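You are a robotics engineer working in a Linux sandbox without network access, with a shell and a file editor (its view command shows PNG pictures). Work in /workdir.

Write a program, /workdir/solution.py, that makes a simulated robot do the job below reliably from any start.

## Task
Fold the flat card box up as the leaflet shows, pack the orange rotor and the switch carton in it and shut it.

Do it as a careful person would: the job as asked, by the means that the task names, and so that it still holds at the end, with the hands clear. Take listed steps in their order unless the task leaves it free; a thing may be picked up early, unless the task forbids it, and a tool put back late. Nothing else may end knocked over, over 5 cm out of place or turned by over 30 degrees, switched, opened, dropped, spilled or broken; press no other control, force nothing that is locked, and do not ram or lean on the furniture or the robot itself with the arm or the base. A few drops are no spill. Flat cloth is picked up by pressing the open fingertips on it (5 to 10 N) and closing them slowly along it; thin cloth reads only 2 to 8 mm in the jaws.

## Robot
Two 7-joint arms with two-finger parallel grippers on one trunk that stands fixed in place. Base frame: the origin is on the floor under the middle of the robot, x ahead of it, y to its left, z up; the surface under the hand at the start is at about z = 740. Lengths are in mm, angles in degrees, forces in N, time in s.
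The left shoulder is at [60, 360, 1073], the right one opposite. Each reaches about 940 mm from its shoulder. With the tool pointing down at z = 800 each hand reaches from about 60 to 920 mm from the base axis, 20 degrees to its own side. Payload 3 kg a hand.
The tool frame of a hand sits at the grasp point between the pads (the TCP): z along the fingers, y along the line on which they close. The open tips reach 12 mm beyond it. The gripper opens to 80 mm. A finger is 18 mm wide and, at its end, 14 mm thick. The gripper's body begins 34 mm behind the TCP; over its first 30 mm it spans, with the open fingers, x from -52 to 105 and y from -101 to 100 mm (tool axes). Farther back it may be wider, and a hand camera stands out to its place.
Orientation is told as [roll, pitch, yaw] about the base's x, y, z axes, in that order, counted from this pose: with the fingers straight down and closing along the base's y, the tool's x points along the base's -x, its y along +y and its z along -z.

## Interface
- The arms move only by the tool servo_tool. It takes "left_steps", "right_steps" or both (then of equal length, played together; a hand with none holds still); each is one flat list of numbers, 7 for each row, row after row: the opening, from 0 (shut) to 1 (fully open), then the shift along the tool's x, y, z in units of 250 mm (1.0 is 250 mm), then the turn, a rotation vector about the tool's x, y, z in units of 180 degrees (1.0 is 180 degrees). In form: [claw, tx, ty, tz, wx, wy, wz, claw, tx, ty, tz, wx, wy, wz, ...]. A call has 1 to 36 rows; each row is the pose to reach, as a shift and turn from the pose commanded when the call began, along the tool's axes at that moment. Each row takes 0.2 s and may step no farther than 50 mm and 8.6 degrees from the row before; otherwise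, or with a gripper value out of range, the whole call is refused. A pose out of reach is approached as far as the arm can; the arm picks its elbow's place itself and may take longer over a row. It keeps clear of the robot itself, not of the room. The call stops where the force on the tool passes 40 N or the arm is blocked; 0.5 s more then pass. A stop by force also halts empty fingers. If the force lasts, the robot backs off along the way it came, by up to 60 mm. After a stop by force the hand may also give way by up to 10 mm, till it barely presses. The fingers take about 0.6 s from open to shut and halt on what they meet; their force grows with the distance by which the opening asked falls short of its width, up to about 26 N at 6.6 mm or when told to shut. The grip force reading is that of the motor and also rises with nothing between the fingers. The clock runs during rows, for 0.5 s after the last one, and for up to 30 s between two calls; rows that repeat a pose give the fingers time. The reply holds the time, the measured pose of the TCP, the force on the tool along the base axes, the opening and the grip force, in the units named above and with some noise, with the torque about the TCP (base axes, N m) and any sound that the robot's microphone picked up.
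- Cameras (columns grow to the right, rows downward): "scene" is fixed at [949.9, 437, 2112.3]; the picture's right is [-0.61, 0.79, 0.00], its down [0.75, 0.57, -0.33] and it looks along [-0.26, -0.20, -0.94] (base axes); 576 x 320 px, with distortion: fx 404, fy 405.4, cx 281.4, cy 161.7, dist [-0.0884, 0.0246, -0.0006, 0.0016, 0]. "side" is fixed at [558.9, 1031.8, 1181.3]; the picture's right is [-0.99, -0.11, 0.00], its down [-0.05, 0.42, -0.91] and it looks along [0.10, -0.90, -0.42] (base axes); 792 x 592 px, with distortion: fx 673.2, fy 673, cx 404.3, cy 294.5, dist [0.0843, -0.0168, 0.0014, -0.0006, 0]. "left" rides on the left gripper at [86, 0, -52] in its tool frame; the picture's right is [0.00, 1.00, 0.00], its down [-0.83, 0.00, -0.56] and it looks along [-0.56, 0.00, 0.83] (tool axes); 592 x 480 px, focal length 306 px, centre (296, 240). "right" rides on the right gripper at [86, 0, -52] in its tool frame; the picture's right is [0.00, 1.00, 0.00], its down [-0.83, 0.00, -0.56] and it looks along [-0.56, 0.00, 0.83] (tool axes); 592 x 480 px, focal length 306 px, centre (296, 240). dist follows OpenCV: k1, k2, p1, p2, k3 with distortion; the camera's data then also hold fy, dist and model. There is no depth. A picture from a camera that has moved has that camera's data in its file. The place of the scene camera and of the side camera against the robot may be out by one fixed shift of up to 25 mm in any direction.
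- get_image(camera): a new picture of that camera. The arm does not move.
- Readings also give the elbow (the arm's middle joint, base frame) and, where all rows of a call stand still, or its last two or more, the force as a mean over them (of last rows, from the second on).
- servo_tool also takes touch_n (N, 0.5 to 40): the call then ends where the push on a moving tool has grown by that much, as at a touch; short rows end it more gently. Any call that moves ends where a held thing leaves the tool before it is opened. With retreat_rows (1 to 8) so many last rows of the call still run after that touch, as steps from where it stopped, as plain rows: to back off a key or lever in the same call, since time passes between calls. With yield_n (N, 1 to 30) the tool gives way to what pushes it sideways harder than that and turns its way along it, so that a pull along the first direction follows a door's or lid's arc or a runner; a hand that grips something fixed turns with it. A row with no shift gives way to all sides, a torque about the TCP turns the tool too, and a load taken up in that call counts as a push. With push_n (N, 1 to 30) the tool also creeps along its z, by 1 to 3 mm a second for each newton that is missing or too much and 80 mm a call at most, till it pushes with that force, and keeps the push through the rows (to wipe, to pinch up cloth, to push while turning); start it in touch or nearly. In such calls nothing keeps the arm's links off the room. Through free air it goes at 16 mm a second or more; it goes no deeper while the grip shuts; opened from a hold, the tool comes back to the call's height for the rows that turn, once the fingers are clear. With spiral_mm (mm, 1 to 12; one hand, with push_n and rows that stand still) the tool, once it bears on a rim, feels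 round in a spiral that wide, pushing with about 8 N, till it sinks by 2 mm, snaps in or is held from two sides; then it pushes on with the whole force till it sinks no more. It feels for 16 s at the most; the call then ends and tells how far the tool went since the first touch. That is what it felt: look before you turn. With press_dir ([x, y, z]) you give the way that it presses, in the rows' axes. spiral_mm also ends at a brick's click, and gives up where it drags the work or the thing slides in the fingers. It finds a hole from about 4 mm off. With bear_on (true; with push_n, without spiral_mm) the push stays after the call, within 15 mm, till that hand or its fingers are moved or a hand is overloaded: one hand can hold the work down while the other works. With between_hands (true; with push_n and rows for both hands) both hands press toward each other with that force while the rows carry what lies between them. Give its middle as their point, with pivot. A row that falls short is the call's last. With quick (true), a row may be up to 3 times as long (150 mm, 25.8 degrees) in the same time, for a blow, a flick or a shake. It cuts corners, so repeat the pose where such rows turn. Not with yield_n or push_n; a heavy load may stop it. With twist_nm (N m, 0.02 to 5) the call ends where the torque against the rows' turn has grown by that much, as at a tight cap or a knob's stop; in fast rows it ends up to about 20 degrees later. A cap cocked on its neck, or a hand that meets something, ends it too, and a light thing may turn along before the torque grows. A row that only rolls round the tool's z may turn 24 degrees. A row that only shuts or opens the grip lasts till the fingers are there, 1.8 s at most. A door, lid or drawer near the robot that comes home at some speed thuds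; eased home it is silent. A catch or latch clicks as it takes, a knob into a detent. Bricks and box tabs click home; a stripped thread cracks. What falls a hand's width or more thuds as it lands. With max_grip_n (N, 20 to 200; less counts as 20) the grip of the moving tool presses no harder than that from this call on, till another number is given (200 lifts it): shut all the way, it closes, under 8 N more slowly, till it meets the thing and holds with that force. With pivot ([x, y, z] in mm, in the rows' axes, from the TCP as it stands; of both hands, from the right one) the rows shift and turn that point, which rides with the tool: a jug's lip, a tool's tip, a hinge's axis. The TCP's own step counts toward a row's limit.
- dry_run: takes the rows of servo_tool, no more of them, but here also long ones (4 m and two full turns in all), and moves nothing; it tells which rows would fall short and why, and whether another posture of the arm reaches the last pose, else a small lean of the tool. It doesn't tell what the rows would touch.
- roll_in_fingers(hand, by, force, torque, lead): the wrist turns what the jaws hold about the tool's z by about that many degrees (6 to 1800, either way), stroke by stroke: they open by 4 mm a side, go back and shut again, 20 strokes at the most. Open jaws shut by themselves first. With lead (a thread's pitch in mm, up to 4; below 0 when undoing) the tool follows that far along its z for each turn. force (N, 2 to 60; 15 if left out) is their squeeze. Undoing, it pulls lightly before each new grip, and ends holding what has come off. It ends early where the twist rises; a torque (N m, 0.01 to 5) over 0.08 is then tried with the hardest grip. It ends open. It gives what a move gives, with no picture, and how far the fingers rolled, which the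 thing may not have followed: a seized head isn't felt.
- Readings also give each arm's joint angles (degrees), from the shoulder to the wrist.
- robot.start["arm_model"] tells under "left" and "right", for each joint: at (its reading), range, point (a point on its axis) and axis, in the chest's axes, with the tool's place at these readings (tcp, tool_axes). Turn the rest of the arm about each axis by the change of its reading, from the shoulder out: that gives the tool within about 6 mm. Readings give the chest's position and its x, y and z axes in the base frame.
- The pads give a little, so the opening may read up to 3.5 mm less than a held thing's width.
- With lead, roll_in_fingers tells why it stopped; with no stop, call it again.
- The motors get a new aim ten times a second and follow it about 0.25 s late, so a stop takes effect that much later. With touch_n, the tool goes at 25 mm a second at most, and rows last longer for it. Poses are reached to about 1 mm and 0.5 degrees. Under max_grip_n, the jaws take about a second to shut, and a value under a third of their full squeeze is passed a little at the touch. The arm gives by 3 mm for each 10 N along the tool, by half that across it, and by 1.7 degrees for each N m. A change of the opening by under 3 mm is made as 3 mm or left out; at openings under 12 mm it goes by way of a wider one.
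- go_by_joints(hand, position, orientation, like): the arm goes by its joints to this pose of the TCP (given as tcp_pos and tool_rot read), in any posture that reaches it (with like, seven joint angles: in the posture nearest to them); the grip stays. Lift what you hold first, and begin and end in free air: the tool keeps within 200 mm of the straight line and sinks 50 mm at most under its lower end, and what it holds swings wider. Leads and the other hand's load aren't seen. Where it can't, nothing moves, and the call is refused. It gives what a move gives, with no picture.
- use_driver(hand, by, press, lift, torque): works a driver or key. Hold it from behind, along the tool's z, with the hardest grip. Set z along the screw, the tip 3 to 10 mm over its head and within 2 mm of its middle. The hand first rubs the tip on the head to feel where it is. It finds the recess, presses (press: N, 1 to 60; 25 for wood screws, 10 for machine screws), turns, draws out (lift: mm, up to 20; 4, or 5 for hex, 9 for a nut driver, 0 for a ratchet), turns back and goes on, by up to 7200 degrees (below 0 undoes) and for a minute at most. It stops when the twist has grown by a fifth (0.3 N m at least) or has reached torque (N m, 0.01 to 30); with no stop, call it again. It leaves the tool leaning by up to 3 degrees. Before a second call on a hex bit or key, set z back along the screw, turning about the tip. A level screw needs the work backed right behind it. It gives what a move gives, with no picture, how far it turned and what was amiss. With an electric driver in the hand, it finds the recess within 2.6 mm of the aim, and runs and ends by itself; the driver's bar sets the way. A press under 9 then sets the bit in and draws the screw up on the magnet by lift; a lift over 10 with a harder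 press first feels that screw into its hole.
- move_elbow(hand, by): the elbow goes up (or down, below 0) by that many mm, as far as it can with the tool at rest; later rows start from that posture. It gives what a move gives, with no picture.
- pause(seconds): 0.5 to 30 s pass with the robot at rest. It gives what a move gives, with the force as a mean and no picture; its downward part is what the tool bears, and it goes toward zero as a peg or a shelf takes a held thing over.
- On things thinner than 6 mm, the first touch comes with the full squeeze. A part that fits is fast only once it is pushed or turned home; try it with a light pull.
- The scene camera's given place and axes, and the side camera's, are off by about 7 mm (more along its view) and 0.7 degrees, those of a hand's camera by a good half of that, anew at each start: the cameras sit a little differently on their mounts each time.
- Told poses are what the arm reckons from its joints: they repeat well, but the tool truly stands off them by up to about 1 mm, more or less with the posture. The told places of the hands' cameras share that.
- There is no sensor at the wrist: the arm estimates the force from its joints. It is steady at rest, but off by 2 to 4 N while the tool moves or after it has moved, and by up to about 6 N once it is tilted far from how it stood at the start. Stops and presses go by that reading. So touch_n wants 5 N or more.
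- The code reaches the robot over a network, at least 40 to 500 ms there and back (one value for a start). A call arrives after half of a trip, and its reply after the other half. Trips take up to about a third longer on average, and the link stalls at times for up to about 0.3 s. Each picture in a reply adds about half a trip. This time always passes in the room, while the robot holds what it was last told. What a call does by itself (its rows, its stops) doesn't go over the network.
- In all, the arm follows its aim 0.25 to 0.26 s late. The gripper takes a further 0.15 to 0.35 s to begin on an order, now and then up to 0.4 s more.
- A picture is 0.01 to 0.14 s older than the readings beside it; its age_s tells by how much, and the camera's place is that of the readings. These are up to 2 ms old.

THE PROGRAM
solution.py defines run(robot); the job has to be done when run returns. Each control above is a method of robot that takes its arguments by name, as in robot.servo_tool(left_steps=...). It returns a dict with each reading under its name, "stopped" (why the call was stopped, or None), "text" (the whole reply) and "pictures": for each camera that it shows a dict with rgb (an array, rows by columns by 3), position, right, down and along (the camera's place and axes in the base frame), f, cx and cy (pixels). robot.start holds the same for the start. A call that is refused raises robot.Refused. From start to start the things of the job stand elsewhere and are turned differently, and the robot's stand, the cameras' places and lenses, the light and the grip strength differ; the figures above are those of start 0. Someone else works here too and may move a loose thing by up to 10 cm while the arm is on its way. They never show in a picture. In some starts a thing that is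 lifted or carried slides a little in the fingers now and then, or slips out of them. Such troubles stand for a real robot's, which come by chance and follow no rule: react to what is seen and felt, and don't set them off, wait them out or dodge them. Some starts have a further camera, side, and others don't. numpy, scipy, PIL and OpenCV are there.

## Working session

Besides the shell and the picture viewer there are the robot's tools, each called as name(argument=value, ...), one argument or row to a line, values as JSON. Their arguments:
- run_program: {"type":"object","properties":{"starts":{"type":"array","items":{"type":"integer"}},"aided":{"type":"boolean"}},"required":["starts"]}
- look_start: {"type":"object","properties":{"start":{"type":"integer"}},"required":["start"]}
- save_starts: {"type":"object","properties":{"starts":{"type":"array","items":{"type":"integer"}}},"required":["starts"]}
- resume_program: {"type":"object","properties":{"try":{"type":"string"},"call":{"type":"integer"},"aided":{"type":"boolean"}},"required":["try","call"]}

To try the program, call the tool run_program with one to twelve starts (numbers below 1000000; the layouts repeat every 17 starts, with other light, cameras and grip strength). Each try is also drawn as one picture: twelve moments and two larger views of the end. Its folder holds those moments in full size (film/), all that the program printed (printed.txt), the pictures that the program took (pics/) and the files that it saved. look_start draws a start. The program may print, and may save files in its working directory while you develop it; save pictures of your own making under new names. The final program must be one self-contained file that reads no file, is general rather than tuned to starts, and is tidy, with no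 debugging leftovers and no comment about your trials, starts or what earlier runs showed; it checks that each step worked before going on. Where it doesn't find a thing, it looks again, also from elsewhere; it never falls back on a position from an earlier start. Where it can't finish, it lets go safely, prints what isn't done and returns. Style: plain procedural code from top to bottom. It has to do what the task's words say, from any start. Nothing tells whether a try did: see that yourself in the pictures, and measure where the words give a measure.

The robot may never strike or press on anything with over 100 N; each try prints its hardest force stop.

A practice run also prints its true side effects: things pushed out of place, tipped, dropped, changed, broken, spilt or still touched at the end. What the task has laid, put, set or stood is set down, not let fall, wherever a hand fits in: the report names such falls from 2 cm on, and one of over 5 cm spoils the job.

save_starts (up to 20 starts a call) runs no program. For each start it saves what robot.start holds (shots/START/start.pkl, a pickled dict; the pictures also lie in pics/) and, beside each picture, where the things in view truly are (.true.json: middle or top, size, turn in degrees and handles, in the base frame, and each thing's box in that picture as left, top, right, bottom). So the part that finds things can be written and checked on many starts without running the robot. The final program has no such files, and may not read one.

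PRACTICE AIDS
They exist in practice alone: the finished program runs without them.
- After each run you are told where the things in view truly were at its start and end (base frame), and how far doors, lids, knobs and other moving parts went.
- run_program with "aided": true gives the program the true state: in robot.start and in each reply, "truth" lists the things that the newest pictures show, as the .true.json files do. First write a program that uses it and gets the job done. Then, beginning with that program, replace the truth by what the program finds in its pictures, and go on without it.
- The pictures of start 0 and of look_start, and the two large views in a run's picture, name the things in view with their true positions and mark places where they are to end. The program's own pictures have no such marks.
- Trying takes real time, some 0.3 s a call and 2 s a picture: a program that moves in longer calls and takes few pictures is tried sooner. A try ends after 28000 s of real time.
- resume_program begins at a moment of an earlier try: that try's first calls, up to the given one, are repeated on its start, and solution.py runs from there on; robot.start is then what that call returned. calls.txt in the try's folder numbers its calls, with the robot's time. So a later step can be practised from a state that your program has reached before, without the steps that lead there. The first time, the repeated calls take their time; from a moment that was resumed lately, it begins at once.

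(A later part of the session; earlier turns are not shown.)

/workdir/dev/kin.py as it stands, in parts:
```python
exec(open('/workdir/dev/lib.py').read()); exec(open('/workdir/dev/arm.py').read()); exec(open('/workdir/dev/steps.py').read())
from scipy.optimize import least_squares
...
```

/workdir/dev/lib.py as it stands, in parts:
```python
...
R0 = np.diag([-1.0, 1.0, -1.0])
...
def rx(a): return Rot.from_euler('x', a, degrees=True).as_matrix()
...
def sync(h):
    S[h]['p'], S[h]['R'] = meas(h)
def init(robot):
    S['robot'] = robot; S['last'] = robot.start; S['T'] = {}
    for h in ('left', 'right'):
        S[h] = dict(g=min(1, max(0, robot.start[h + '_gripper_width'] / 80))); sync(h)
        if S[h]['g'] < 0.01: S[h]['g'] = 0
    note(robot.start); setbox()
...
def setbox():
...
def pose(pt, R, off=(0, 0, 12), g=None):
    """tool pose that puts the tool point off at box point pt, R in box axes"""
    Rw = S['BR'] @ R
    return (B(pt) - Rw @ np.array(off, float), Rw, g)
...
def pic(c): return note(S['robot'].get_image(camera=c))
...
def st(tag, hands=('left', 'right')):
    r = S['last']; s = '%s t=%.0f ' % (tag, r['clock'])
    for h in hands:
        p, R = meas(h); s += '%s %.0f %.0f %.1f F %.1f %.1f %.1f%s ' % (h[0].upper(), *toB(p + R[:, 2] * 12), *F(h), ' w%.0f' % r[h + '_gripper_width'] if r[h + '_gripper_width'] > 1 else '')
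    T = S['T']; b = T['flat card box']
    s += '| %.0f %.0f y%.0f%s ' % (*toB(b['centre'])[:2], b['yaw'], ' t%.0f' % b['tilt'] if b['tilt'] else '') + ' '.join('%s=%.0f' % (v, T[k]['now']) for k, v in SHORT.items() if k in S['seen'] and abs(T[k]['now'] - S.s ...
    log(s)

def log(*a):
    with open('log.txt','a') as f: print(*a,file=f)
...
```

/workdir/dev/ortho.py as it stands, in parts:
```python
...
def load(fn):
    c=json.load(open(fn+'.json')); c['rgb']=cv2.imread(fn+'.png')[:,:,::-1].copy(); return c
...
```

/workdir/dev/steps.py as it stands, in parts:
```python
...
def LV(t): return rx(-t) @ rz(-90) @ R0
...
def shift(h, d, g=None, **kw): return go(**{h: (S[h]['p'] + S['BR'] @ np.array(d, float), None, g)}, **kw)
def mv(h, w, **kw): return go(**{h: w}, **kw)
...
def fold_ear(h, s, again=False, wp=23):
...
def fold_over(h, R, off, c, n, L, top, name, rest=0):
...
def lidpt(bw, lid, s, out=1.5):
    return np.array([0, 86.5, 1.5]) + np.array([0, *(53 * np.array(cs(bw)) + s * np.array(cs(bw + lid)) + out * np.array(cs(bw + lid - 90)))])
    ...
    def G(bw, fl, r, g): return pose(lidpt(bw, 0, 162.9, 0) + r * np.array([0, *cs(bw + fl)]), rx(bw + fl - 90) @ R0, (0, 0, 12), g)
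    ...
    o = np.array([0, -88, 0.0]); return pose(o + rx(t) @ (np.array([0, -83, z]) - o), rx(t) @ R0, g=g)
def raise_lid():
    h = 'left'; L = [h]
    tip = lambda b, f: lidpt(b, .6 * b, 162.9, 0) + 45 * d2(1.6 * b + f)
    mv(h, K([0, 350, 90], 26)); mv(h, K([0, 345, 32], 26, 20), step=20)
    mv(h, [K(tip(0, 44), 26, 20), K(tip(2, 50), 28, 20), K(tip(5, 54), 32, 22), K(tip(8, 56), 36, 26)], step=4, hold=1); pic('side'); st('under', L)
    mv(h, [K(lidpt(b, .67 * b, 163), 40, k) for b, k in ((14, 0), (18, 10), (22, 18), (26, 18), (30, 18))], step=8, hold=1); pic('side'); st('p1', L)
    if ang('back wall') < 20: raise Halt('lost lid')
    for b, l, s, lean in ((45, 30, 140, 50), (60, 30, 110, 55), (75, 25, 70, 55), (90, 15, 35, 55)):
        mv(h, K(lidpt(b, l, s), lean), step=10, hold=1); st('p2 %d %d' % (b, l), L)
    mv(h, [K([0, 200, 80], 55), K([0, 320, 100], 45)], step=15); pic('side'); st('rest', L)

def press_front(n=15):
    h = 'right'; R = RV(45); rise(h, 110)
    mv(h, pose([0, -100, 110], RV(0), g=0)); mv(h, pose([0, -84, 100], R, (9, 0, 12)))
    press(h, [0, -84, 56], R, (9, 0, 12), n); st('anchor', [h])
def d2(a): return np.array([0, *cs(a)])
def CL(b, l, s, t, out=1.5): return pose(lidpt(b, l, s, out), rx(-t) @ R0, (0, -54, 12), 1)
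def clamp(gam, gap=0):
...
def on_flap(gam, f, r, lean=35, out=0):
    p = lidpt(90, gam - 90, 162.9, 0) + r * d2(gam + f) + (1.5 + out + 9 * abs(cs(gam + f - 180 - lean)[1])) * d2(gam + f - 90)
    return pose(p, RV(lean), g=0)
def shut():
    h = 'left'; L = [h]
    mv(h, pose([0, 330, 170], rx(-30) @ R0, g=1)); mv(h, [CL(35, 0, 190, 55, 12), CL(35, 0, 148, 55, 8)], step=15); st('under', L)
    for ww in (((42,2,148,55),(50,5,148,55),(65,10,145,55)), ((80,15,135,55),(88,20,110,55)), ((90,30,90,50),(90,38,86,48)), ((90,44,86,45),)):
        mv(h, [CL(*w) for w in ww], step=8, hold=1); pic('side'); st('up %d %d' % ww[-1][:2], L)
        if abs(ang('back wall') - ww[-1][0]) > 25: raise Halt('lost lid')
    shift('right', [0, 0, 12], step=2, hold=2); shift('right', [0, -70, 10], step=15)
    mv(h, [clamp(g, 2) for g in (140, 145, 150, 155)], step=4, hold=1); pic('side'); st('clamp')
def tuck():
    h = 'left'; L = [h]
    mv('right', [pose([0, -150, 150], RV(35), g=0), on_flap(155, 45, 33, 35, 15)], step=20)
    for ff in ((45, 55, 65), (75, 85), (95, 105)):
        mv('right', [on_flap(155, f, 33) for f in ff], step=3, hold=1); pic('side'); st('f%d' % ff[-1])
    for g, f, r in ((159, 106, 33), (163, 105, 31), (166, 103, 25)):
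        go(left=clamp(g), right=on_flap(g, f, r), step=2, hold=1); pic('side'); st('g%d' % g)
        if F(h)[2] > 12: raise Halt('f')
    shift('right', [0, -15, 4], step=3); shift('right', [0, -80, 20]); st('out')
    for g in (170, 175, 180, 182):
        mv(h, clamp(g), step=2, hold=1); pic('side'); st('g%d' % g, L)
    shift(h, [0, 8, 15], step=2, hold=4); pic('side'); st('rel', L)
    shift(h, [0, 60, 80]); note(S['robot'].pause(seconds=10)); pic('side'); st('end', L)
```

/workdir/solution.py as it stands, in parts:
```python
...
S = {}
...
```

resume_program(
  try="050_start1",
  call=294,
  aided=true,
)

```text
start 1: the program ran to its end; ended at 622 s after 8 calls; force stops 0; side effects: spares front is still touched; spares inner is still touched; spares lid is still touched; picture: runs/051_start1/film.png
truly, at the start (base frame, mm): flat card box middle [599.0, 76.0, 741.0], turned 0.0 degrees; orange rotor middle [602.0, -228.0, 749.0], turned -91.0 degrees; flat card box inside top [599.0, 77.0, 743.0], turned 0.0 degrees; switch carton middle [424.0, -190.0, 749.0], turned -151.0 degrees; flat card box left side middle [481.0, 76.0, 741.0], turned to 0.0 degrees (shut 90.0, open 0.0); flat card box inner wall middle [598.0, -97.0, 741.0], turned to -0.0 degrees (shut 90.0, open 0.0); flat card box left back ear middle [482.0, 189.0, 741.0], turned to 0.0 degrees (shut 90.0, open 0.0); flat card box back wall middle [600.0, 189.0, 741.0], turned to -0.0 degrees (shut 90.0, open 0.0); flat card box wall top middle [599.0, -68.0, 741.0], turned to -0.0 degrees (shut 90.0, open 0.0); flat card box left front ear middle [481.0, -36.0, 741.0], turned to -0.0 degrees (shut 90.0, open 0.0); flat card box front wall middle [599.0,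 -38.0, 741.0], turned to -0.0 degrees (shut 90.0, open 0.0); flat card box left lid wing middle [493.0, 301.0, 741.0], turned to 0.0 degrees (shut 90.0, open 0.0); flat card box right side middle [717.0, 75.0, 741.0], turned to 0.0 degrees (shut 90.0, open 0.0); flat card box lid middle [600.0, 297.0, 741.0], turned to 0.0 degrees (shut 90.0, open 0.0); flat card box right back ear middle [718.0, 188.0, 741.0], turned to 0.0 degrees (shut 90.0, open 0.0); flat card box right front ear middle [717.0, -38.0, 741.0], turned to -0.0 degrees (shut 90.0, open 0.0)
truly, at the end (base frame, mm): flat card box middle [539.0, 76.0, 742.0], turned 1.0 degrees; orange rotor middle [602.0, -228.0, 749.0], turned -91.0 degrees; flat card box inside top [539.0, 78.0, 743.0], turned 1.0 degrees; switch carton middle [424.0, -190.0, 749.0], turned -151.0 degrees; flat card box inner wall middle [541.0, -4.0, 768.0], turned to 91.3 degrees (shut 90.0, open 0.0); flat card box front wall middle [541.0, -10.0, 768.0], turned to 90.2 degrees (shut 90.0, open 0.0); flat card box wall top middle [541.0, -7.0, 795.0], turned to 89.2 degrees (shut 90.0, open 0.0); flat card box lid flap middle [534.0, 299.0, 901.0], turned to 44.0 degrees (shut 90.0, open 0.0); flat card box lid middle [534.0, 259.0, 811.0], turned to 56.7 degrees (shut 90.0, open 0.0); flat card box right side middle [630.0, 78.0, 768.0], turned to 90.3 degrees (shut 90.0, open 0.0); flat card box left side middle [448.0, 74.0, 768.0], turned to 91.3 degrees (shut 90.0, open 0.0); flat card box right lid wing middle [621.0, 246.0, 825.0], turned to 90.8 degrees (shut 90.0, open 0.0); flat card box left lid wing middle [448.0, 242.0, 825.0], turned to 91.2 degrees (shut 90.0, open 0.0); flat card box right back ear middle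 [599.0, 159.0, 768.0], turned to 93.7 degrees (shut 90.0, open 0.0); flat card box left back ear middle [475.0, 157.0, 767.0], turned to 92.0 degrees (shut 90.0, open 0.0); flat card box back wall middle [536.0, 189.0, 742.0], turned to 0.9 degrees (shut 90.0, open 0.0)
truly, parts that move: flat card box left side turns from 90 (shut) to 0 (open) degrees: 0 at the start, 0 to 91.3 on the way, 91.3 at the end; flat card box inner wall turns from 90 (shut) to 0 (open) degrees: -0 at the start, -0 to 91.3 on the way, 91.3 at the end; flat card box left back ear turns from 90 (shut) to 0 (open) degrees: 0 at the start, 0 to 167.9 on the way, 92 at the end; flat card box back wall turns from 90 (shut) to 0 (open) degrees: -0 at the start, -0.1 to 8.9 on the way, 0.9 at the end; flat card box wall top turns from 90 (shut) to 0 (open) degrees: -0 at the start, -0 to 89.9 on the way, 89.2 at the end; flat card box left front ear turns from 90 (shut) to 0 (open) degrees: -0 at the start, -0 to -0 on the way, -0 at the end; flat card box front wall turns from 90 (shut) to 0 (open) degrees: -0 at the start, -0 to 90.4 on the way, 90.2 at the end; flat card box left lid wing turns from 90 (shut) to 0 (open) degrees: 0 at the start, 0 to 91.2 on the way, 91.2 at the end
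```

```bash
cd /workdir; dev/L | cut -c1-170
```

```text
/workdir/runs/051_start1
under t=616 L 1 307 61.5 F -0.3 3.5 -1.3 | 0 1 y1 t1 Ls=91 Rs=90 LB=92 RB=94 fw=90 wt=90 bw=9 lid=8 flap=47 Lw=91 Rw=91
p1 t=620 L 1 234 133.7 F 0 4.6 1.1 | 0 -0 y1 bw=1 lid=56 flap=44
halt lost lid
```

```bash
cd /workdir; python3 - <<'E'
s=open('dev/steps.py').read()
a=s.index('def raise_lid():'); b=s.index('def press_front')
s=s[:a]+'''def G(bw, lid, f, r, g, side=0):
    a = bw + lid + f
    return pose(lidpt(bw, lid, 162.9, 0) + r * d2(a) + side * d2(a - 90), rx(a - 90) @ R0, (0, 0, 12), g)
def raise_lid():
    h = 'left'; L = [h]
    mv(h, G(0, 0, 70, 110, .45, 4)); mv(h, G(0, 0, 70, 24, .45, 4), step=15); mv(h, G(0, 0, 70, 24, 0), hold=4); st('pinch', L)
    P = lambda b: G(b, min(b / 2, 4), np.interp(b, [0, 40], [70, 45]), 24, 0)
    for bb in (range(3, 31, 3), range(35, 61, 5), range(65, 91, 5)):
        mv(h, [P(b) for b in bb], hold=1); st('lift')
    mv(h, [G(b, 0, 50, 24, 0) for b in range(80, 34, -9)], hold=1); st('down', L)
    mv(h, G(35, 0, 50, 24, .45), hold=3); mv(h, G(35, 0, 50, 80, .45), step=15); pic('side'); st('free', L)

'''+s[b:]
s=s.replace("[CL(35, 0, 190, 55, 12), CL(35, 0, 148, 55, 8)]","[CL(35, 0, 200, 55, 14), CL(35, 0, 151, 55, 10)]").replace("(42,2,148,55),(50,5,148,55)","(42,2,151,55),(50,5,149,55)").replace("pose([0, 330, 170], rx(-30) @ R0, g=1)","pose([0, 360, 200], rx(-30) @ R0, g=1)")
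s=s.replace("on_flap(155, 45, 33, 35, 15)","on_flap(155, 50, 33, 35, 15)").replace("((45, 55, 65), (75, 85)","((55, 65), (75, 85)")
open('dev/steps.py','w').write(s)
E
dev/mk <<'E'
def run(robot):
    init(robot); h='right'; R=[h]
    try:
        pic('scene'); setbox()
        mv('left', pose([0, 360, 100], LV(10))); fold_over('left', LV(10), (-9, 0, 12), [0, 302.4, 0], V, 45, 108, 'lid flap', rest=34)
        shift('right',[0,0,20],step=4,hold=2); sync('right')
        press_front(20)
        mv('left', pose([0,200,110], LV(0), g=.7))
        fold_ear('left', 1, True, 11); fold_ear('left', -1, True, 11); mv('left', pose([0,250,130], LV(0), g=0))
        pic('scene'); setbox(); st('ears'); raise_lid()
        setbox(); shut(); tuck()
    except Halt as e: log('halt', e); pic('side')
E
```

```text
(no output)
```

resume_program(
  try="043_start1",
  call=253,
  aided=true,
)

```text
start 1: the program ran to its end; ended at 616 s after 45 calls; force stops 0; side effects: spares roll is still touched; spares flap is still touched; picture: runs/052_start1/film.png
truly, at the start (base frame, mm): flat card box middle [599.0, 76.0, 741.0], turned 0.0 degrees; orange rotor middle [602.0, -228.0, 749.0], turned -91.0 degrees; flat card box inside top [599.0, 77.0, 743.0], turned 0.0 degrees; switch carton middle [424.0, -190.0, 749.0], turned -151.0 degrees; flat card box left side middle [481.0, 76.0, 741.0], turned to 0.0 degrees (shut 90.0, open 0.0); flat card box inner wall middle [598.0, -97.0, 741.0], turned to -0.0 degrees (shut 90.0, open 0.0); flat card box left back ear middle [482.0, 189.0, 741.0], turned to 0.0 degrees (shut 90.0, open 0.0); flat card box back wall middle [600.0, 189.0, 741.0], turned to -0.0 degrees (shut 90.0, open 0.0); flat card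 box wall top middle [599.0, -68.0, 741.0], turned to -0.0 degrees (shut 90.0, open 0.0); flat card box left front ear middle [481.0, -36.0, 741.0], turned to -0.0 degrees (shut 90.0, open 0.0); flat card box front wall middle [599.0, -38.0, 741.0], turned to -0.0 degrees (shut 90.0, open 0.0); flat card box left lid wing middle [493.0, 301.0, 741.0], turned to 0.0 degrees (shut 90.0, open 0.0); flat card box right side middle [717.0, 75.0, 741.0], turned to 0.0 degrees (shut 90.0, open 0.0); flat card box lid middle [600.0, 297.0, 741.0], turned to 0.0 degrees (shut 90.0, open 0.0); flat card box right back ear middle [718.0, 188.0, 741.0], turned to 0.0 degrees (shut 90.0, open 0.0); flat card box right front ear middle [717.0, -38.0, 741.0], turned to -0.0 degrees (shut 90.0, open 0.0)
truly, at the end (base frame, mm): flat card box middle [541.0, 76.0, 742.0], turned 1.0 degrees; orange rotor middle [602.0, -228.0, 749.0], turned -91.0 degrees; flat card box inside top [541.0, 78.0, 743.0], turned 1.0 degrees; switch carton middle [424.0, -190.0, 749.0], turned -151.0 degrees; flat card box lid flap middle [539.0, 150.0, 973.0], turned to 43.4 degrees (shut 90.0, open 0.0); flat card box wall top middle [542.0, -7.0, 794.0], turned to 91.0 degrees (shut 90.0, open 0.0); flat card box front wall middle [542.0, -11.0, 768.0], turned to 89.5 degrees (shut 90.0, open 0.0); flat card box inner wall middle [542.0, -4.0, 768.0], turned to 88.3 degrees (shut 90.0, open 0.0); flat card box lid middle [539.0, 168.0, 876.0], turned to 10.7 degrees (shut 90.0, open 0.0); flat card box right side middle [632.0, 78.0, 768.0], turned to 90.0 degrees (shut 90.0, open 0.0); flat card box left side middle [450.0, 74.0, 768.0], turned to 91.4 degrees (shut 90.0, open 0.0); flat card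 box right lid wing middle [626.0, 149.0, 878.0], turned to 90.8 degrees (shut 90.0, open 0.0); flat card box left lid wing middle [453.0, 146.0, 878.0], turned to 91.2 degrees (shut 90.0, open 0.0); flat card box back wall middle [539.0, 167.0, 768.0], turned to 81.1 degrees (shut 90.0, open 0.0); flat card box right back ear middle [601.0, 159.0, 768.0], turned to 93.7 degrees (shut 90.0, open 0.0); flat card box left back ear middle [478.0, 157.0, 767.0], turned to 92.4 degrees (shut 90.0, open 0.0)
truly, parts that move: flat card box left side turns from 90 (shut) to 0 (open) degrees: 0 at the start, 0 to 91.4 on the way, 91.4 at the end; flat card box inner wall turns from 90 (shut) to 0 (open) degrees: -0 at the start, -0 to 90.4 on the way, 88.3 at the end; flat card box left back ear turns from 90 (shut) to 0 (open) degrees: 0 at the start, 0 to 168 on the way, 92.4 at the end; flat card box back wall turns from 90 (shut) to 0 (open) degrees: -0 at the start, -0.1 to 81.1 on the way, 81.1 at the end; flat card box wall top turns from 90 (shut) to 0 (open) degrees: -0 at the start, -0 to 91 on the way, 91 at the end; flat card box left front ear turns from 90 (shut) to 0 (open) degrees: -0 at the start, -0 to -0 on the way, -0 at the end; flat card box front wall turns from 90 (shut) to 0 (open) degrees: -0 at the start, -0 to 90.4 on the way, 89.5 at the end; flat card box left lid wing turns from 90 (shut) to 0 (open) degrees: 0 at the start, 0 to 91.2 on the way, 91.2 at the end
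```

```bash
cd /workdir; dev/L | cut -c1-170 | grep -v -E '^ (in|pinch|out) '
```

```text
/workdir/runs/052_start1
re t=535 L 1 345 17.8 F -0.9 3.6 0.2 | -0 -0 y2 Ls=90 Rs=91 LB=82 RB=81 fw=90 wt=89 iw=90 flap=39 Lw=91 Rw=91
a45 t=537 L 1 340 24.3 F -0.6 2.7 -1.3 | -0 -0 y2 flap=49
a90 t=540 L 1 313 35.5 F 0.7 5.4 -1.8 | -0 -0 y2 flap=89
top t=543 L 1 302 35.7 F 0.1 4.3 1.7 | -0 -0 y2 flap=107
rel t=549 L 1 349 88.9 F 0.3 3.2 -1.5 | -0 -0 y2 flap=57
anchor t=565 R -0 -77 62.2 F -3.6 -0.7 18.9 | -2 -1 y2 
ears t=599 L -6 250 130.2 F 0.4 0.5 0.0 R 1 -76 62.0 F 1.2 -1.9 18.4 | 0 -0 y1 
pinch t=607 L 1 311 24.4 F 1.1 5.7 1.6 w3 | 0 -0 y1 flap=70
lift t=610 L 0 269 143.4 F 0.7 3.8 -0.1 w3 R 1 -76 62.0 F 0.2 -2.5 19.0 | 0 -0 y1 t1 fw=90 bw=21 lid=14 flap=50
lift t=613 L 0 176 217.1 F -3.1 3.1 2.6 w3 R 1 -76 62.0 F 0.9 -2.4 19.1 | 0 -0 y1 bw=53 lid=13 flap=43
 gap 3 l7-thin
 >> left: row 6 (row 6: the arm would meet the other arm; short by 16.0 mm and 4.0 degrees)
HALT t=615 L 0 71 234.1 F 0.4 3.2 -0.2 w3 R 1 -76 62.0 F 0.6 -2.0 19.1 | 0 -0 y1 fw=90 wt=91 iw=88 bw=81 lid=11
halt reach
```

```bash
cd /workdir; tail -2 runs/052_start1/joints.txt; tail -1 runs/052_start1/calls.txt; dev/mk <<'E'
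def run(robot):
    init(robot); h='left'; L=[h]
    try:
        pic('scene'); setbox(); S['left']['g']=0
        mv(h, [G(b, 4, 50, 24, 0) for b in range(75, 29, -9)], hold=1); st('down', L)
        mv(h, G(30, 4, 50, 24, .45), hold=3); mv(h, G(30, 4, 50, 80, .45), step=15); pic('side'); st('free', L)
        shut(); tuck()
    except Halt as e: log('halt', e); pic('side')
E
sed -i "s/shift('right', \[0, 0, 12\], step=2, hold=2); shift/shift('right', [0, 0, 12], step=2, hold=3); sync('right'); shift/" dev/steps.py solution.py
```

```text
613 [-32.8, 3.2, 51.4, 131.5, -24.5, 56.0, 35.2] [36.5, 32.0, -6.9, 119.3, 88.0, 41.6, -137.4] 153 body head 3 -4
615 [-6.7, 27.6, 50.1, 106.9, -48.9, 96.4, 61.0] [36.6, 32.0, -6.8, 119.3, 88.1, 41.6, -137.5] 3 l7 thin 21 -4
298 615.7 s get_image
```

resume_program(
  try="052_start1",
  call=298,
  aided=true,
)

```text
start 1: the program ran to its end; ended at 642 s after 12 calls; force stops 0; side effects: spares front is still touched; spares lid is still touched; spares flap is still touched; picture: runs/053_start1/film.png
truly, at the start (base frame, mm): flat card box middle [599.0, 76.0, 741.0], turned 0.0 degrees; orange rotor middle [602.0, -228.0, 749.0], turned -91.0 degrees; flat card box inside top [599.0, 77.0, 743.0], turned 0.0 degrees; switch carton middle [424.0, -190.0, 749.0], turned -151.0 degrees; flat card box left side middle [481.0, 76.0, 741.0], turned to 0.0 degrees (shut 90.0, open 0.0); flat card box inner wall middle [598.0, -97.0, 741.0], turned to -0.0 degrees (shut 90.0, open 0.0); flat card box left back ear middle [482.0, 189.0, 741.0], turned to 0.0 degrees (shut 90.0, open 0.0); flat card box back wall middle [600.0, 189.0, 741.0], turned to -0.0 degrees (shut 90.0, open 0.0); flat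 card box wall top middle [599.0, -68.0, 741.0], turned to -0.0 degrees (shut 90.0, open 0.0); flat card box left front ear middle [481.0, -36.0, 741.0], turned to -0.0 degrees (shut 90.0, open 0.0); flat card box front wall middle [599.0, -38.0, 741.0], turned to -0.0 degrees (shut 90.0, open 0.0); flat card box left lid wing middle [493.0, 301.0, 741.0], turned to 0.0 degrees (shut 90.0, open 0.0); flat card box right side middle [717.0, 75.0, 741.0], turned to 0.0 degrees (shut 90.0, open 0.0); flat card box lid middle [600.0, 297.0, 741.0], turned to 0.0 degrees (shut 90.0, open 0.0); flat card box right back ear middle [718.0, 188.0, 741.0], turned to 0.0 degrees (shut 90.0, open 0.0); flat card box right front ear middle [717.0, -38.0, 741.0], turned to -0.0 degrees (shut 90.0, open 0.0)
truly, at the end (base frame, mm): flat card box middle [545.0, -29.0, 743.0], turned 1.0 degrees; orange rotor middle [602.0, -228.0, 749.0], turned -91.0 degrees; flat card box inside top [545.0, -27.0, 745.0], turned 1.0 degrees; switch carton middle [424.0, -190.0, 749.0], turned -151.0 degrees; flat card box lid flap middle [541.0, 211.0, 877.0], turned to 80.4 degrees (shut 90.0, open 0.0); flat card box lid middle [541.0, 167.0, 800.0], turned to 46.1 degrees (shut 90.0, open 0.0); flat card box wall top middle [546.0, -110.0, 798.0], turned to 91.9 degrees (shut 90.0, open 0.0); flat card box left side middle [454.0, -30.0, 770.0], turned to 91.4 degrees (shut 90.0, open 0.0); flat card box right side middle [636.0, -27.0, 770.0], turned to 90.0 degrees (shut 90.0, open 0.0); flat card box left back ear middle [482.0, 53.0, 767.0], turned to 91.8 degrees (shut 90.0, open 0.0); flat card box right back ear middle [605.0, 54.0, 768.0], turned to 93.1 degrees (shut 90.0, open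 0.0); flat card box right lid wing middle [628.0, 156.0, 817.0], turned to 90.8 degrees (shut 90.0, open 0.0); flat card box left lid wing middle [455.0, 153.0, 817.0], turned to 91.1 degrees (shut 90.0, open 0.0); flat card box front wall middle [546.0, -115.0, 772.0], turned to 90.5 degrees (shut 90.0, open 0.0); flat card box back wall middle [543.0, 84.0, 741.0], turned to 1.2 degrees (shut 90.0, open 0.0); leaflet middle [882.0, 253.0, 873.0], turned -81.0 degrees
truly, parts that move: flat card box left side turns from 90 (shut) to 0 (open) degrees: 0 at the start, 0 to 91.4 on the way, 91.4 at the end; flat card box inner wall turns from 90 (shut) to 0 (open) degrees: -0 at the start, -0 to 90.4 on the way, 87.3 at the end; flat card box left back ear turns from 90 (shut) to 0 (open) degrees: 0 at the start, 0 to 168 on the way, 91.8 at the end; flat card box back wall turns from 90 (shut) to 0 (open) degrees: -0 at the start, -0.1 to 81.2 on the way, 1.2 at the end; flat card box wall top turns from 90 (shut) to 0 (open) degrees: -0 at the start, -0 to 92.1 on the way, 91.9 at the end; flat card box left front ear turns from 90 (shut) to 0 (open) degrees: -0 at the start, -0 to -0 on the way, -0 at the end; flat card box front wall turns from 90 (shut) to 0 (open) degrees: -0 at the start, -0 to 90.5 on the way, 90.5 at the end; flat card box left lid wing turns from 90 (shut) to 0 (open) degrees: 0 at the start, 0 to 91.2 on the way, 91.1 at the end
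```

```bash
cd /workdir; dev/L | cut -c1-170; dev/sides 4
```

```text
/workdir/runs/053_start1
down t=620 L 2 270 143.4 F 0.4 -0.5 -1.0 w3 | 0 -0 y1 Ls=91 Rs=90 LB=92 RB=94 fw=90 wt=91 iw=88 bw=33 flap=51 Lw=91 Rw=91
free t=624 L 1 275 199.1 F -0.1 2.9 -0.3 w36 | 0 -0 y1 bw=31
under t=630 L 2 290 66.5 F -2.8 2.5 -0.3 w80 | 0 -18 y1 wt=92 iw=87 bw=30 flap=57
up 65 10 t=635 L 1 178 145.5 F -0.4 2.9 -1.1 w80 | -0 -79 y1 bw=45 lid=2 flap=59
up 88 20 t=640 L 3 93 117.2 F 0.1 13.9 6.8 w80 | 2 -105 y1 t1 fw=90 bw=1 lid=46 flap=80
halt lost lid
```

View /workdir/dev/m.png

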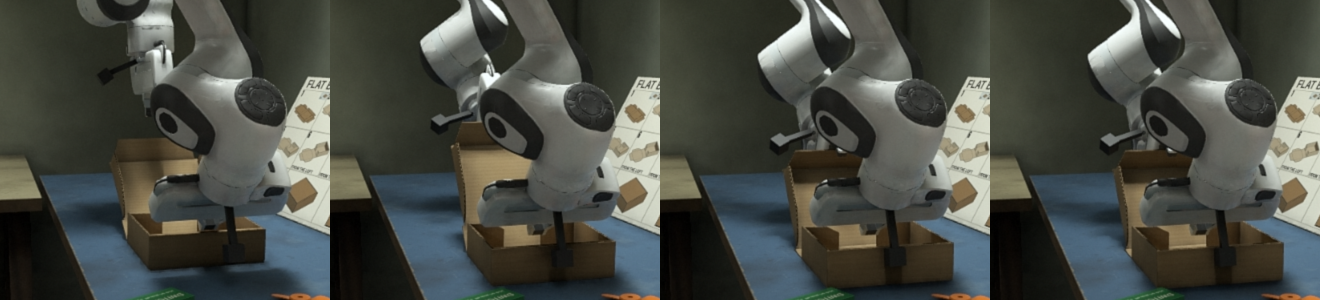

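```bash
cd /workdir; python3 - <<'E'
s=open('dev/steps.py').read()
s=s.replace("def CL(b, l, s, t, out=1.5): return pose(lidpt(b, l, s, out), rx(-t) @ R0, (0, -54, 12), 1)","def CL(b, l, s, t, w=0): return pose(lidpt(b, l, s), rx(-t) @ R0, (0, -w / 2 - (14 if w else 12), 12), w / 80)")
a=s.index("    mv(h, pose([0, 360, 200], rx(-30)"); b=s.index("        mv(h, [CL(*w) for w in ww]")
s=s[:a]+'''    mv(h, pose([0, 370, 200], rx(-30) @ R0, g=0)); mv(h, [CL(20, 0, 215, 48), CL(20, 0, 154, 48)], step=15); st('under', L)
    for ww in (((26,0,153,48),(34,1,152,48),(42,2,151,48),(50,5,148,48),(65,10,140,48)), ((80,15,125,48),(88,20,105,48),(90,28,90,48)), [(90,28,90,48,w) for w in (10,20,30,40,50,60,70,80)], ((90,38,86,48,80),(90,44,86,45,80))):
'''+s[b:]
open('dev/steps.py','w').write(s)
E
dev/mk <<'E'
def run(robot):
    init(robot); h='left'; L=[h]
    try:
        pic('scene'); setbox(); S['left']['g']=0; shift('right',[-1,0,-6],step=2,hold=2); st('anchor')
        mv(h, [G(b, 4, 50, 24, 0) for b in range(75, 29, -9)], hold=1); st('down', L)
        mv(h, G(30, 4, 50, 24, .45), hold=3); mv(h, G(30, 4, 50, 80, .45), step=15); pic('side'); st('free')
        shut(); tuck()
    except Halt as e: log('halt', e); pic('side')
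E
```

```text
(no output)
```

resume_program(
  try="052_start1",
  call=298,
  aided=true,
)

```text
start 1: the program ran to its end; ended at 645 s after 13 calls; force stops 0; side effects: spares front is still touched; spares flap is still touched; picture: runs/054_start1/film.png
truly, at the start (base frame, mm): flat card box middle [599.0, 76.0, 741.0], turned 0.0 degrees; orange rotor middle [602.0, -228.0, 749.0], turned -91.0 degrees; flat card box inside top [599.0, 77.0, 743.0], turned 0.0 degrees; switch carton middle [424.0, -190.0, 749.0], turned -151.0 degrees; flat card box left side middle [481.0, 76.0, 741.0], turned to 0.0 degrees (shut 90.0, open 0.0); flat card box inner wall middle [598.0, -97.0, 741.0], turned to -0.0 degrees (shut 90.0, open 0.0); flat card box left back ear middle [482.0, 189.0, 741.0], turned to 0.0 degrees (shut 90.0, open 0.0); flat card box back wall middle [600.0, 189.0, 741.0], turned to -0.0 degrees (shut 90.0, open 0.0); flat card box wall top middle [599.0, -68.0, 741.0], turned to -0.0 degrees (shut 90.0, open 0.0); flat card box left front ear middle [481.0, -36.0, 741.0], turned to -0.0 degrees (shut 90.0, open 0.0); flat card box front wall middle [599.0, -38.0, 741.0], turned to -0.0 degrees (shut 90.0, open 0.0); flat card box left lid wing middle [493.0, 301.0, 741.0], turned to 0.0 degrees (shut 90.0, open 0.0); flat card box right side middle [717.0, 75.0, 741.0], turned to 0.0 degrees (shut 90.0, open 0.0); flat card box lid middle [600.0, 297.0, 741.0], turned to 0.0 degrees (shut 90.0, open 0.0); flat card box right back ear middle [718.0, 188.0, 741.0], turned to 0.0 degrees (shut 90.0, open 0.0); flat card box right front ear middle [717.0, -38.0, 741.0], turned to -0.0 degrees (shut 90.0, open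 0.0)
truly, at the end (base frame, mm): flat card box middle [543.0, -21.0, 747.0], turned 1.0 degrees; orange rotor middle [602.0, -228.0, 749.0], turned -91.0 degrees; flat card box inside top [543.0, -19.0, 748.0], turned 1.0 degrees; switch carton middle [424.0, -190.0, 749.0], turned -151.0 degrees; flat card box left side middle [453.0, -20.0, 773.0], turned to 91.4 degrees (shut 90.0, open 0.0); flat card box wall top middle [544.0, -101.0, 805.0], turned to 93.7 degrees (shut 90.0, open 0.0); flat card box left back ear middle [481.0, 62.0, 767.0], turned to 92.0 degrees (shut 90.0, open 0.0); flat card box right side middle [635.0, -19.0, 773.0], turned to 90.0 degrees (shut 90.0, open 0.0); flat card box front wall middle [544.0, -106.0, 779.0], turned to 89.5 degrees (shut 90.0, open 0.0); flat card box right back ear middle [605.0, 62.0, 768.0], turned to 93.2 degrees (shut 90.0, open 0.0); flat card box lid middle [541.0, 192.0, 777.0], turned to 25.5 degrees (shut 90.0, open 0.0); flat card box back wall middle [542.0, 92.0, 741.0], turned to 3.5 degrees (shut 90.0, open 0.0); flat card box lid flap middle [541.0, 245.0, 820.0], turned to 132.3 degrees (shut 90.0, open 0.0); flat card box left lid wing middle [455.0, 185.0, 797.0], turned to 91.1 degrees (shut 90.0, open 0.0); flat card box right lid wing middle [628.0, 187.0, 797.0], turned to 90.8 degrees (shut 90.0, open 0.0); leaflet middle [882.0, 253.0, 873.0], turned -81.0 degrees
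truly, parts that move: flat card box left side turns from 90 (shut) to 0 (open) degrees: 0 at the start, 0 to 91.4 on the way, 91.4 at the end; flat card box inner wall turns from 90 (shut) to 0 (open) degrees: -0 at the start, -0 to 88.3 on the way, 85.5 at the end; flat card box left back ear turns from 90 (shut) to 0 (open) degrees: 0 at the start, 0 to 92.4 on the way, 92 at the end; flat card box back wall turns from 90 (shut) to 0 (open) degrees: -0 at the start, -0 to 81.2 on the way, 3.5 at the end; flat card box wall top turns from 90 (shut) to 0 (open) degrees: -0 at the start, -0 to 95 on the way, 93.7 at the end; flat card box left front ear turns from 90 (shut) to 0 (open) degrees: -0 at the start, -0 to -0 on the way, -0 at the end; flat card box front wall turns from 90 (shut) to 0 (open) degrees: -0 at the start, -0 to 89.5 on the way, 89.5 at the end; flat card box left lid wing turns from 90 (shut) to 0 (open) degrees: 0 at the start, 0 to 91.2 on the way, 91.1 at the end
```

```bash
cd /workdir; dev/L | cut -c1-170
```

```text
/workdir/runs/054_start1
 gap 5 l7-thin
anchor t=619 L 0 72 233.6 F -0.8 1.4 1.8 w3 R -2 -77 48.5 F 1.6 -2.8 1.8 | -1 -73 y1 t4 Ls=91 Rs=90 LB=92 RB=94 fw=90 wt=95 iw=85 bw=61 lid=5 flap=64 Lw=91 Rw=91
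down t=622 L 2 269 143.7 F -0.1 0.3 -0.4 w3 | 0 -10 y1 t5 wt=94 bw=24 lid=-1 flap=56
free t=626 L 1 276 199.7 F -0.6 2.6 0.8 w36 R -2 -76 49.1 F 1.6 -1.5 5.3 | 0 -15 y1 bw=25 lid=-2
under t=632 L 2 290 62.9 F 0.1 2.7 -0.5 | 0 -17 y1 
up 65 10 t=638 L 1 155 176.0 F -2.0 4.9 -1.6 | 1 -88 y1 bw=44 lid=1
up 90 28 t=644 L 0 54 126.0 F -1.0 5.5 0.8 | 1 -97 y1 t4 bw=4 lid=26 flap=132
halt lost lid
```

```bash
cd /workdir; tail -3 runs/052_start1/calls.txt; dev/mk <<'E'
def run(robot):
    init(robot); h='left'; L=[h]
    try:
        pic('scene'); setbox(); S['left']['g']=0
        mv(h, [G(b, 4, f, 24, 0) for b,f in ((65,42),(70,40),(75,38),(78,36))], hold=1); st('top')
        mv(h, [G(b, 4, 50, 24, 0) for b in range(66, 29, -9)], hold=1); st('down', L)
        mv(h, G(30, 4, 50, 24, .45), hold=3); mv(h, G(30, 4, 50, 80, .45), step=15); pic('side'); st('free')
        shut(); tuck()
    except Halt as e: log('halt', e); pic('side')
E
```

```text
296 612.9 s servo_tool
297 615.1 s servo_tool
298 615.7 s get_image
```

resume_program(
  try="052_start1",
  call=296,
  aided=true,
)

```text
start 1: the program ran to its end; ended at 705 s after 48 calls; force stops 0; side effects: none; picture: runs/055_start1/film.png
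truly, at the start (base frame, mm): flat card box middle [599.0, 76.0, 741.0], turned 0.0 degrees; orange rotor middle [602.0, -228.0, 749.0], turned -91.0 degrees; flat card box inside top [599.0, 77.0, 743.0], turned 0.0 degrees; switch carton middle [424.0, -190.0, 749.0], turned -151.0 degrees; flat card box left side middle [481.0, 76.0, 741.0], turned to 0.0 degrees (shut 90.0, open 0.0); flat card box inner wall middle [598.0, -97.0, 741.0], turned to -0.0 degrees (shut 90.0, open 0.0); flat card box left back ear middle [482.0, 189.0, 741.0], turned to 0.0 degrees (shut 90.0, open 0.0); flat card box back wall middle [600.0, 189.0, 741.0], turned to -0.0 degrees (shut 90.0, open 0.0); flat card box wall top middle [599.0, -68.0, 741.0], turned to -0.0 degrees (shut 90.0, open 0.0); flat card box left front ear middle [481.0, -36.0, 741.0], turned to -0.0 degrees (shut 90.0, open 0.0); flat card box front wall middle [599.0, -38.0, 741.0], turned to -0.0 degrees (shut 90.0, open 0.0); flat card box left lid wing middle [493.0, 301.0, 741.0], turned to 0.0 degrees (shut 90.0, open 0.0); flat card box right side middle [717.0, 75.0, 741.0], turned to 0.0 degrees (shut 90.0, open 0.0); flat card box lid middle [600.0, 297.0, 741.0], turned to 0.0 degrees (shut 90.0, open 0.0); flat card box right back ear middle [718.0, 188.0, 741.0], turned to 0.0 degrees (shut 90.0, open 0.0); flat card box right front ear middle [717.0, -38.0, 741.0], turned to -0.0 degrees (shut 90.0, open 0.0)
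truly, at the end (base frame, mm): flat card box middle [540.0, 72.0, 741.0], turned 1.0 degrees; orange rotor middle [602.0, -228.0, 749.0], turned -91.0 degrees; switch carton middle [424.0, -190.0, 749.0], turned -151.0 degrees; flat card box wall top middle [541.0, -11.0, 794.0], turned to 91.1 degrees (shut 90.0, open 0.0); flat card box front wall middle [541.0, -15.0, 768.0], turned to 89.5 degrees (shut 90.0, open 0.0); flat card box inner wall middle [541.0, -7.0, 768.0], turned to 88.1 degrees (shut 90.0, open 0.0); flat card box lid flap middle [541.0, -3.0, 766.0], turned to 85.2 degrees (shut 90.0, open 0.0); flat card box back wall middle [538.0, 160.0, 768.0], turned to 87.7 degrees (shut 90.0, open 0.0); flat card box lid middle [540.0, 79.0, 791.0], turned to 94.6 degrees (shut 90.0, open 0.0); flat card box right lid wing middle [627.0, 78.0, 770.0], turned to 90.3 degrees (shut 90.0, open 0.0); flat card box left lid wing middle [453.0, 75.0, 770.0], turned to 90.6 degrees (shut 90.0, open 0.0); flat card box right side middle [631.0, 74.0, 768.0], turned to 90.0 degrees (shut 90.0, open 0.0); flat card box left side middle [449.0, 71.0, 768.0], turned to 91.4 degrees (shut 90.0, open 0.0); leaflet middle [882.0, 253.0, 873.0], turned -81.0 degrees
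truly, parts that move: flat card box left side turns from 90 (shut) to 0 (open) degrees: 0 at the start, 0 to 91.4 on the way, 91.4 at the end; flat card box inner wall turns from 90 (shut) to 0 (open) degrees: -0 at the start, -0 to 90.4 on the way, 88.1 at the end; flat card box left back ear turns from 90 (shut) to 0 (open) degrees: 0 at the start, 0 to 168 on the way, 89.5 at the end; flat card box back wall turns from 90 (shut) to 0 (open) degrees: -0 at the start, -0.1 to 90.6 on the way, 87.7 at the end; flat card box wall top turns from 90 (shut) to 0 (open) degrees: -0 at the start, -0 to 91.1 on the way, 91.1 at the end; flat card box left front ear turns from 90 (shut) to 0 (open) degrees: -0 at the start, -0 to -0 on the way, -0 at the end; flat card box front wall turns from 90 (shut) to 0 (open) degrees: -0 at the start, -0 to 90.4 on the way, 89.5 at the end; flat card box left lid wing turns from 90 (shut) to 0 (open) degrees: 0 at the start, 0 to 91.2 on the way, 90.6 at the end
```

```bash
cd /workdir; dev/L | cut -c1-170
```

```text
/workdir/runs/055_start1
top t=616 L -0 110 235.2 F 0.5 2.1 0.4 w3 R 1 -76 62.2 F 0.3 -2.3 19.1 | 0 -0 y1 Ls=91 Rs=90 LB=92 RB=94 fw=90 wt=91 iw=89 bw=72 lid=11 flap=35 Lw=91 Rw=91
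down t=619 L 2 270 142.8 F 0.4 1.6 -0.6 w3 | 0 -0 y1 bw=32 lid=1 flap=51
free t=622 L 1 275 198.9 F 0.8 1.8 -0.5 w36 R 1 -76 62.2 F 0.9 -2.2 18.2 | 0 -0 y1 bw=25 lid=-0
under t=628 L 1 291 62.8 F 0.3 4.4 0.2 | 0 -0 y1 bw=24 flap=62
up 65 10 t=634 L 1 155 175.1 F -0.9 3.8 -0.6 | 0 -0 y1 bw=67 lid=7 flap=57
up 90 28 t=640 L 1 55 124.9 F 0.2 4.4 0.2 | 0 -0 y1 bw=91 lid=27
up 90 28 t=643 L 1 82 93.7 F -0.3 4.6 0.2 w80 | 0 -0 y1 
up 90 44 t=646 L 1 67 78.7 F -0.7 3.3 0.3 w80 | 0 -0 y1 lid=43
clamp t=654 L 2 57 64.0 F 0.2 2.1 0.5 w80 R -1 -146 76.1 F 1.8 -2.0 1.9 | -1 -11 y1 lid=60
f65 t=660 L 2 57 63.6 F 0.1 2.7 -0.2 w80 R -0 -88 104.6 F 1.3 -3.2 2.6 | -1 -4 y1 lid=64 flap=74
f85 t=662 L 2 58 63.6 F 0 3.3 0.1 w80 R 0 -82 97.7 F 1.3 -4.3 3.5 | -1 2 y1 bw=89 lid=68 flap=75
f105 t=665 L 2 58 63.6 F -0.1 5.0 -0.5 w80 R 0 -76 92.6 F 1.2 -4.3 3.5 | -1 2 y1 bw=87 lid=69 flap=93
g159 t=668 L 2 55 62.1 F 0.2 5.6 -0.7 w80 R 1 -78 81.5 F 1.4 -4.2 2.5 | -1 -0 y1 lid=73 flap=97
g163 t=671 L 1 53 60.0 F 0.2 5.0 -1.5 w80 R 1 -80 71.9 F 1.6 -4.8 2.0 | -2 -1 y1 RB=92 bw=86 lid=78
g166 t=674 L 2 52 58.3 F 0.1 5.6 -0.7 w80 R 0 -81 69.7 F 2.1 -5.4 1.9 | -1 -1 y1 LB=91 RB=90 lid=81 flap=93
out t=678 L 2 51 58.2 F -0.8 2.5 0.5 w80 R 0 -176 93.5 F 1.3 -0.2 0.6 | -1 -2 y1 
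g170 t=680 L 2 51 56.9 F 0.2 4.0 2.6 w80 | -2 -3 y1 LB=90 lid=83
g175 t=682 L 1 50 53.2 F -0.3 2.4 0.0 w80 | -2 -4 y1 lid=88 flap=90
g180 t=684 L 1 50 49.9 F -1.3 1.9 1.2 w80 | -2 -4 y1 bw=88 lid=93 flap=86
g182 t=686 L 2 50 49.8 F -0.9 2.5 2.7 w80 | -1 -4 y1 lid=95 flap=85
rel t=691 L 1 57 62.9 F -0.2 1.2 -0.9 w80 | -1 -4 y1 
end t=704 L 1 117 143.4 F 2.4 0.4 1.2 w80 | -1 -4 y1 
```

```bash
cd /workdir; cp dev/steps.py dev/steps_055.py; cat dev/lay.py; python3 dev/lay.py; cat dev/ortho.py; ls shots/1 shots/1/pics; python3 -c "
import pickle;s=pickle.load(open('shots/1/start.pkl','rb'));print([k for k in s]);print({k:(v if k!='rgb' else v.shape) for k,v in s['pictures']['left'].items()});print({k:(v if k!='rgb' else v.shape) for k,v in s['pictures']['scene'].items()})"
```

```text
import sys; sys.path.insert(0,'dev')
from ortho import *
tiles=[]
for s in range(17):
    c=load(f'shots/{s}/pics/000_scene')
    im=ortho(c,(0,0),0,ur=(300,1100),vr=(-450,850),z=740,s=0.28).copy()
    for y,col in ((-360,(255,0,255)),(360,(0,255,255))):
        cv2.circle(im,(int((850-y)*.28),int((1100-60)*.28)),int(805*.28),col,1)
    for x in (400,600,800,1000): cv2.line(im,(0,int((1100-x)*.28)),(8,int((1100-x)*.28)),(255,255,255))
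    cv2.putText(im,str(s),(10,14),0,.5,(255,255,0),2)
    tiles.append(im)
tiles+= [tiles[0]*0]*3
m=np.vstack([np.hstack(tiles[i*4:i*4+4]) for i in range(5)])
cv2.imwrite('dev/m.png',m[:,:,::-1])
import json,numpy as np,cv2,glob
def load(fn):
    c=json.load(open(fn+'.json')); c['rgb']=cv2.imread(fn+'.png')[:,:,::-1].copy(); return c
def project(c,P):
    P=np.asarray(P,float)-np.array(c['position'])
    x=P@np.array(c['right']);y=P@np.array(c['down']);z=P@np.array(c['along'])
    x=x/z;y=y/z
    if 'dist' in c:
        k1,k2,p1,p2,k3=c['dist'];r2=x*x+y*y;s=1+k1*r2+k2*r2*r2+k3*r2**3
        x,y=x*s+2*p1*x*y+p2*(r2+2*x*x),y*s+p1*(r2+2*y*y)+2*p2*x*y
    return np.stack([c['cx']+c['f']*x,c['cy']+c.get('fy',c['f'])*y],-1),z
def ortho(c,cen,yaw,ur=(-170,170),vr=(-220,370),z=743,s=2.5):
    v=np.arange(vr[1],vr[0],-1/s);u=np.arange(ur[1],ur[0],-1/s)
    V,U=np.meshgrid(v,u);a=np.radians(yaw)
    P=np.stack([cen[0]+U*np.cos(a)-V*np.sin(a),cen[1]+U*np.sin(a)+V*np.cos(a),0*U+z],-1)
    q,d=project(c,P)
    return cv2.remap(c['rgb'],q[...,0].astype('f4')-0.5,q[...,1].astype('f4')-0.5,cv2.INTER_CUBIC)
if __name__=='__main__':
    for s in range(17):
        T={}
        for c in ['scene','side','left','right']:
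            for t in json.load(open(f'shots/{s}/pics/000_{c}.true.json'))['things']: T[t['name']]=t
        if s==0: acc={}
        b=T['flat card box']
        # yaw from pivots
        yaw=b['yaw']
        if 'flat card box lid' in T and 'flat card box inner wall' in T:
            d=np.array(T['flat card box lid']['centre'])-T['flat card box inner wall']['centre']; yaw=np.degrees(np.arctan2(-d[0],d[1]))
        a=np.radians(yaw);M=np.array([[np.cos(a),np.sin(a),0],[-np.sin(a),np.cos(a),0],[0,0,1]])
        for n,t in T.items():
            if 'pivot' in t:
                acc.setdefault(n,[]).append(np.r_[M@(np.array(t['pivot'])-b['centre']),M@(np.array(t['centre'])-b['centre']), M@(np.array(t.get('handles',[t['centre']])[0])-b['centre'])])
    for n,v in acc.items(): print(n,len(v),np.round(np.mean(v,0),1), np.round(np.std(v,0).max(),1))
    c=load('shots/1/pics/000_left')
    im=ortho(c,(599,76),0).copy()
    for v in range(-200,371,50):
        x=int((370-v)*2.5);cv2.line(im,(x,0),(x,12),(255,255,255));cv2.putText(im,str(v),(x,25),0,.4,(255,255,255))
    for u in range(-150,151,50):
        y=int((170-u)*2.5);cv2.line(im,(0,y),(12,y),(255,255,255));cv2.putText(im,str(u),(14,y),0,.4,(255,255,255))
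    cv2.imwrite('dev/m.png',im[:,:,::-1])
shots/1:
pics
start.pkl

shots/1/pics:
000_left.json
000_left.png
000_left.true.json
000_right.json
000_right.png
000_right.true.json
000_scene.json
000_scene.png
000_scene.true.json
000_side.json
000_side.png
000_side.true.json
['stopped', 'text', 'clock', 'left_tcp_pos', 'left_tool_rot', 'left_wrist_force', 'left_wrist_torque', 'left_gripper_width', 'left_finger_force', 'left_joint angles', 'left_elbow', 'right_tcp_pos', 'right_tool_rot', 'right_wrist_force', 'right_wrist_torque', 'right_gripper_width', 'right_finger_force', 'right_joint angles', 'right_elbow', 'chest position', 'chest axes', 'pictures', 'arm_model']
{'position': array([ 445.4,  115.7, 1132.3]), 'right': array([ 0.0021,  1.    , -0.0019]), 'down': array([ 8.258e-01, -7.000e-04,  5.639e-01]), 'along': array([ 0.5639, -0.0027, -0.8258]), 'f': 306.0, 'cx': 296.0, 'cy': 240.0, 'age_s': 0.032, 'rgb': (480, 592, 3)}
{'position': array([ 805.2,   85.2, 1716.6]), 'right': array([-0.0746,  0.9972,  0.    ]), 'down': array([ 0.9299,  0.0696, -0.3613]), 'along': array([-0.3603, -0.027 , -0.9325]), 'f': 321.1, 'cx': 281.4, 'cy': 161.7, 'fy': 322.2, 'dist': array([-0.0884,  0.0246, -0.0006,  0.0016,  0.    ]), 'model': 'radial', 'age_s': 0.075, 'rgb': (320, 576, 3)}
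```

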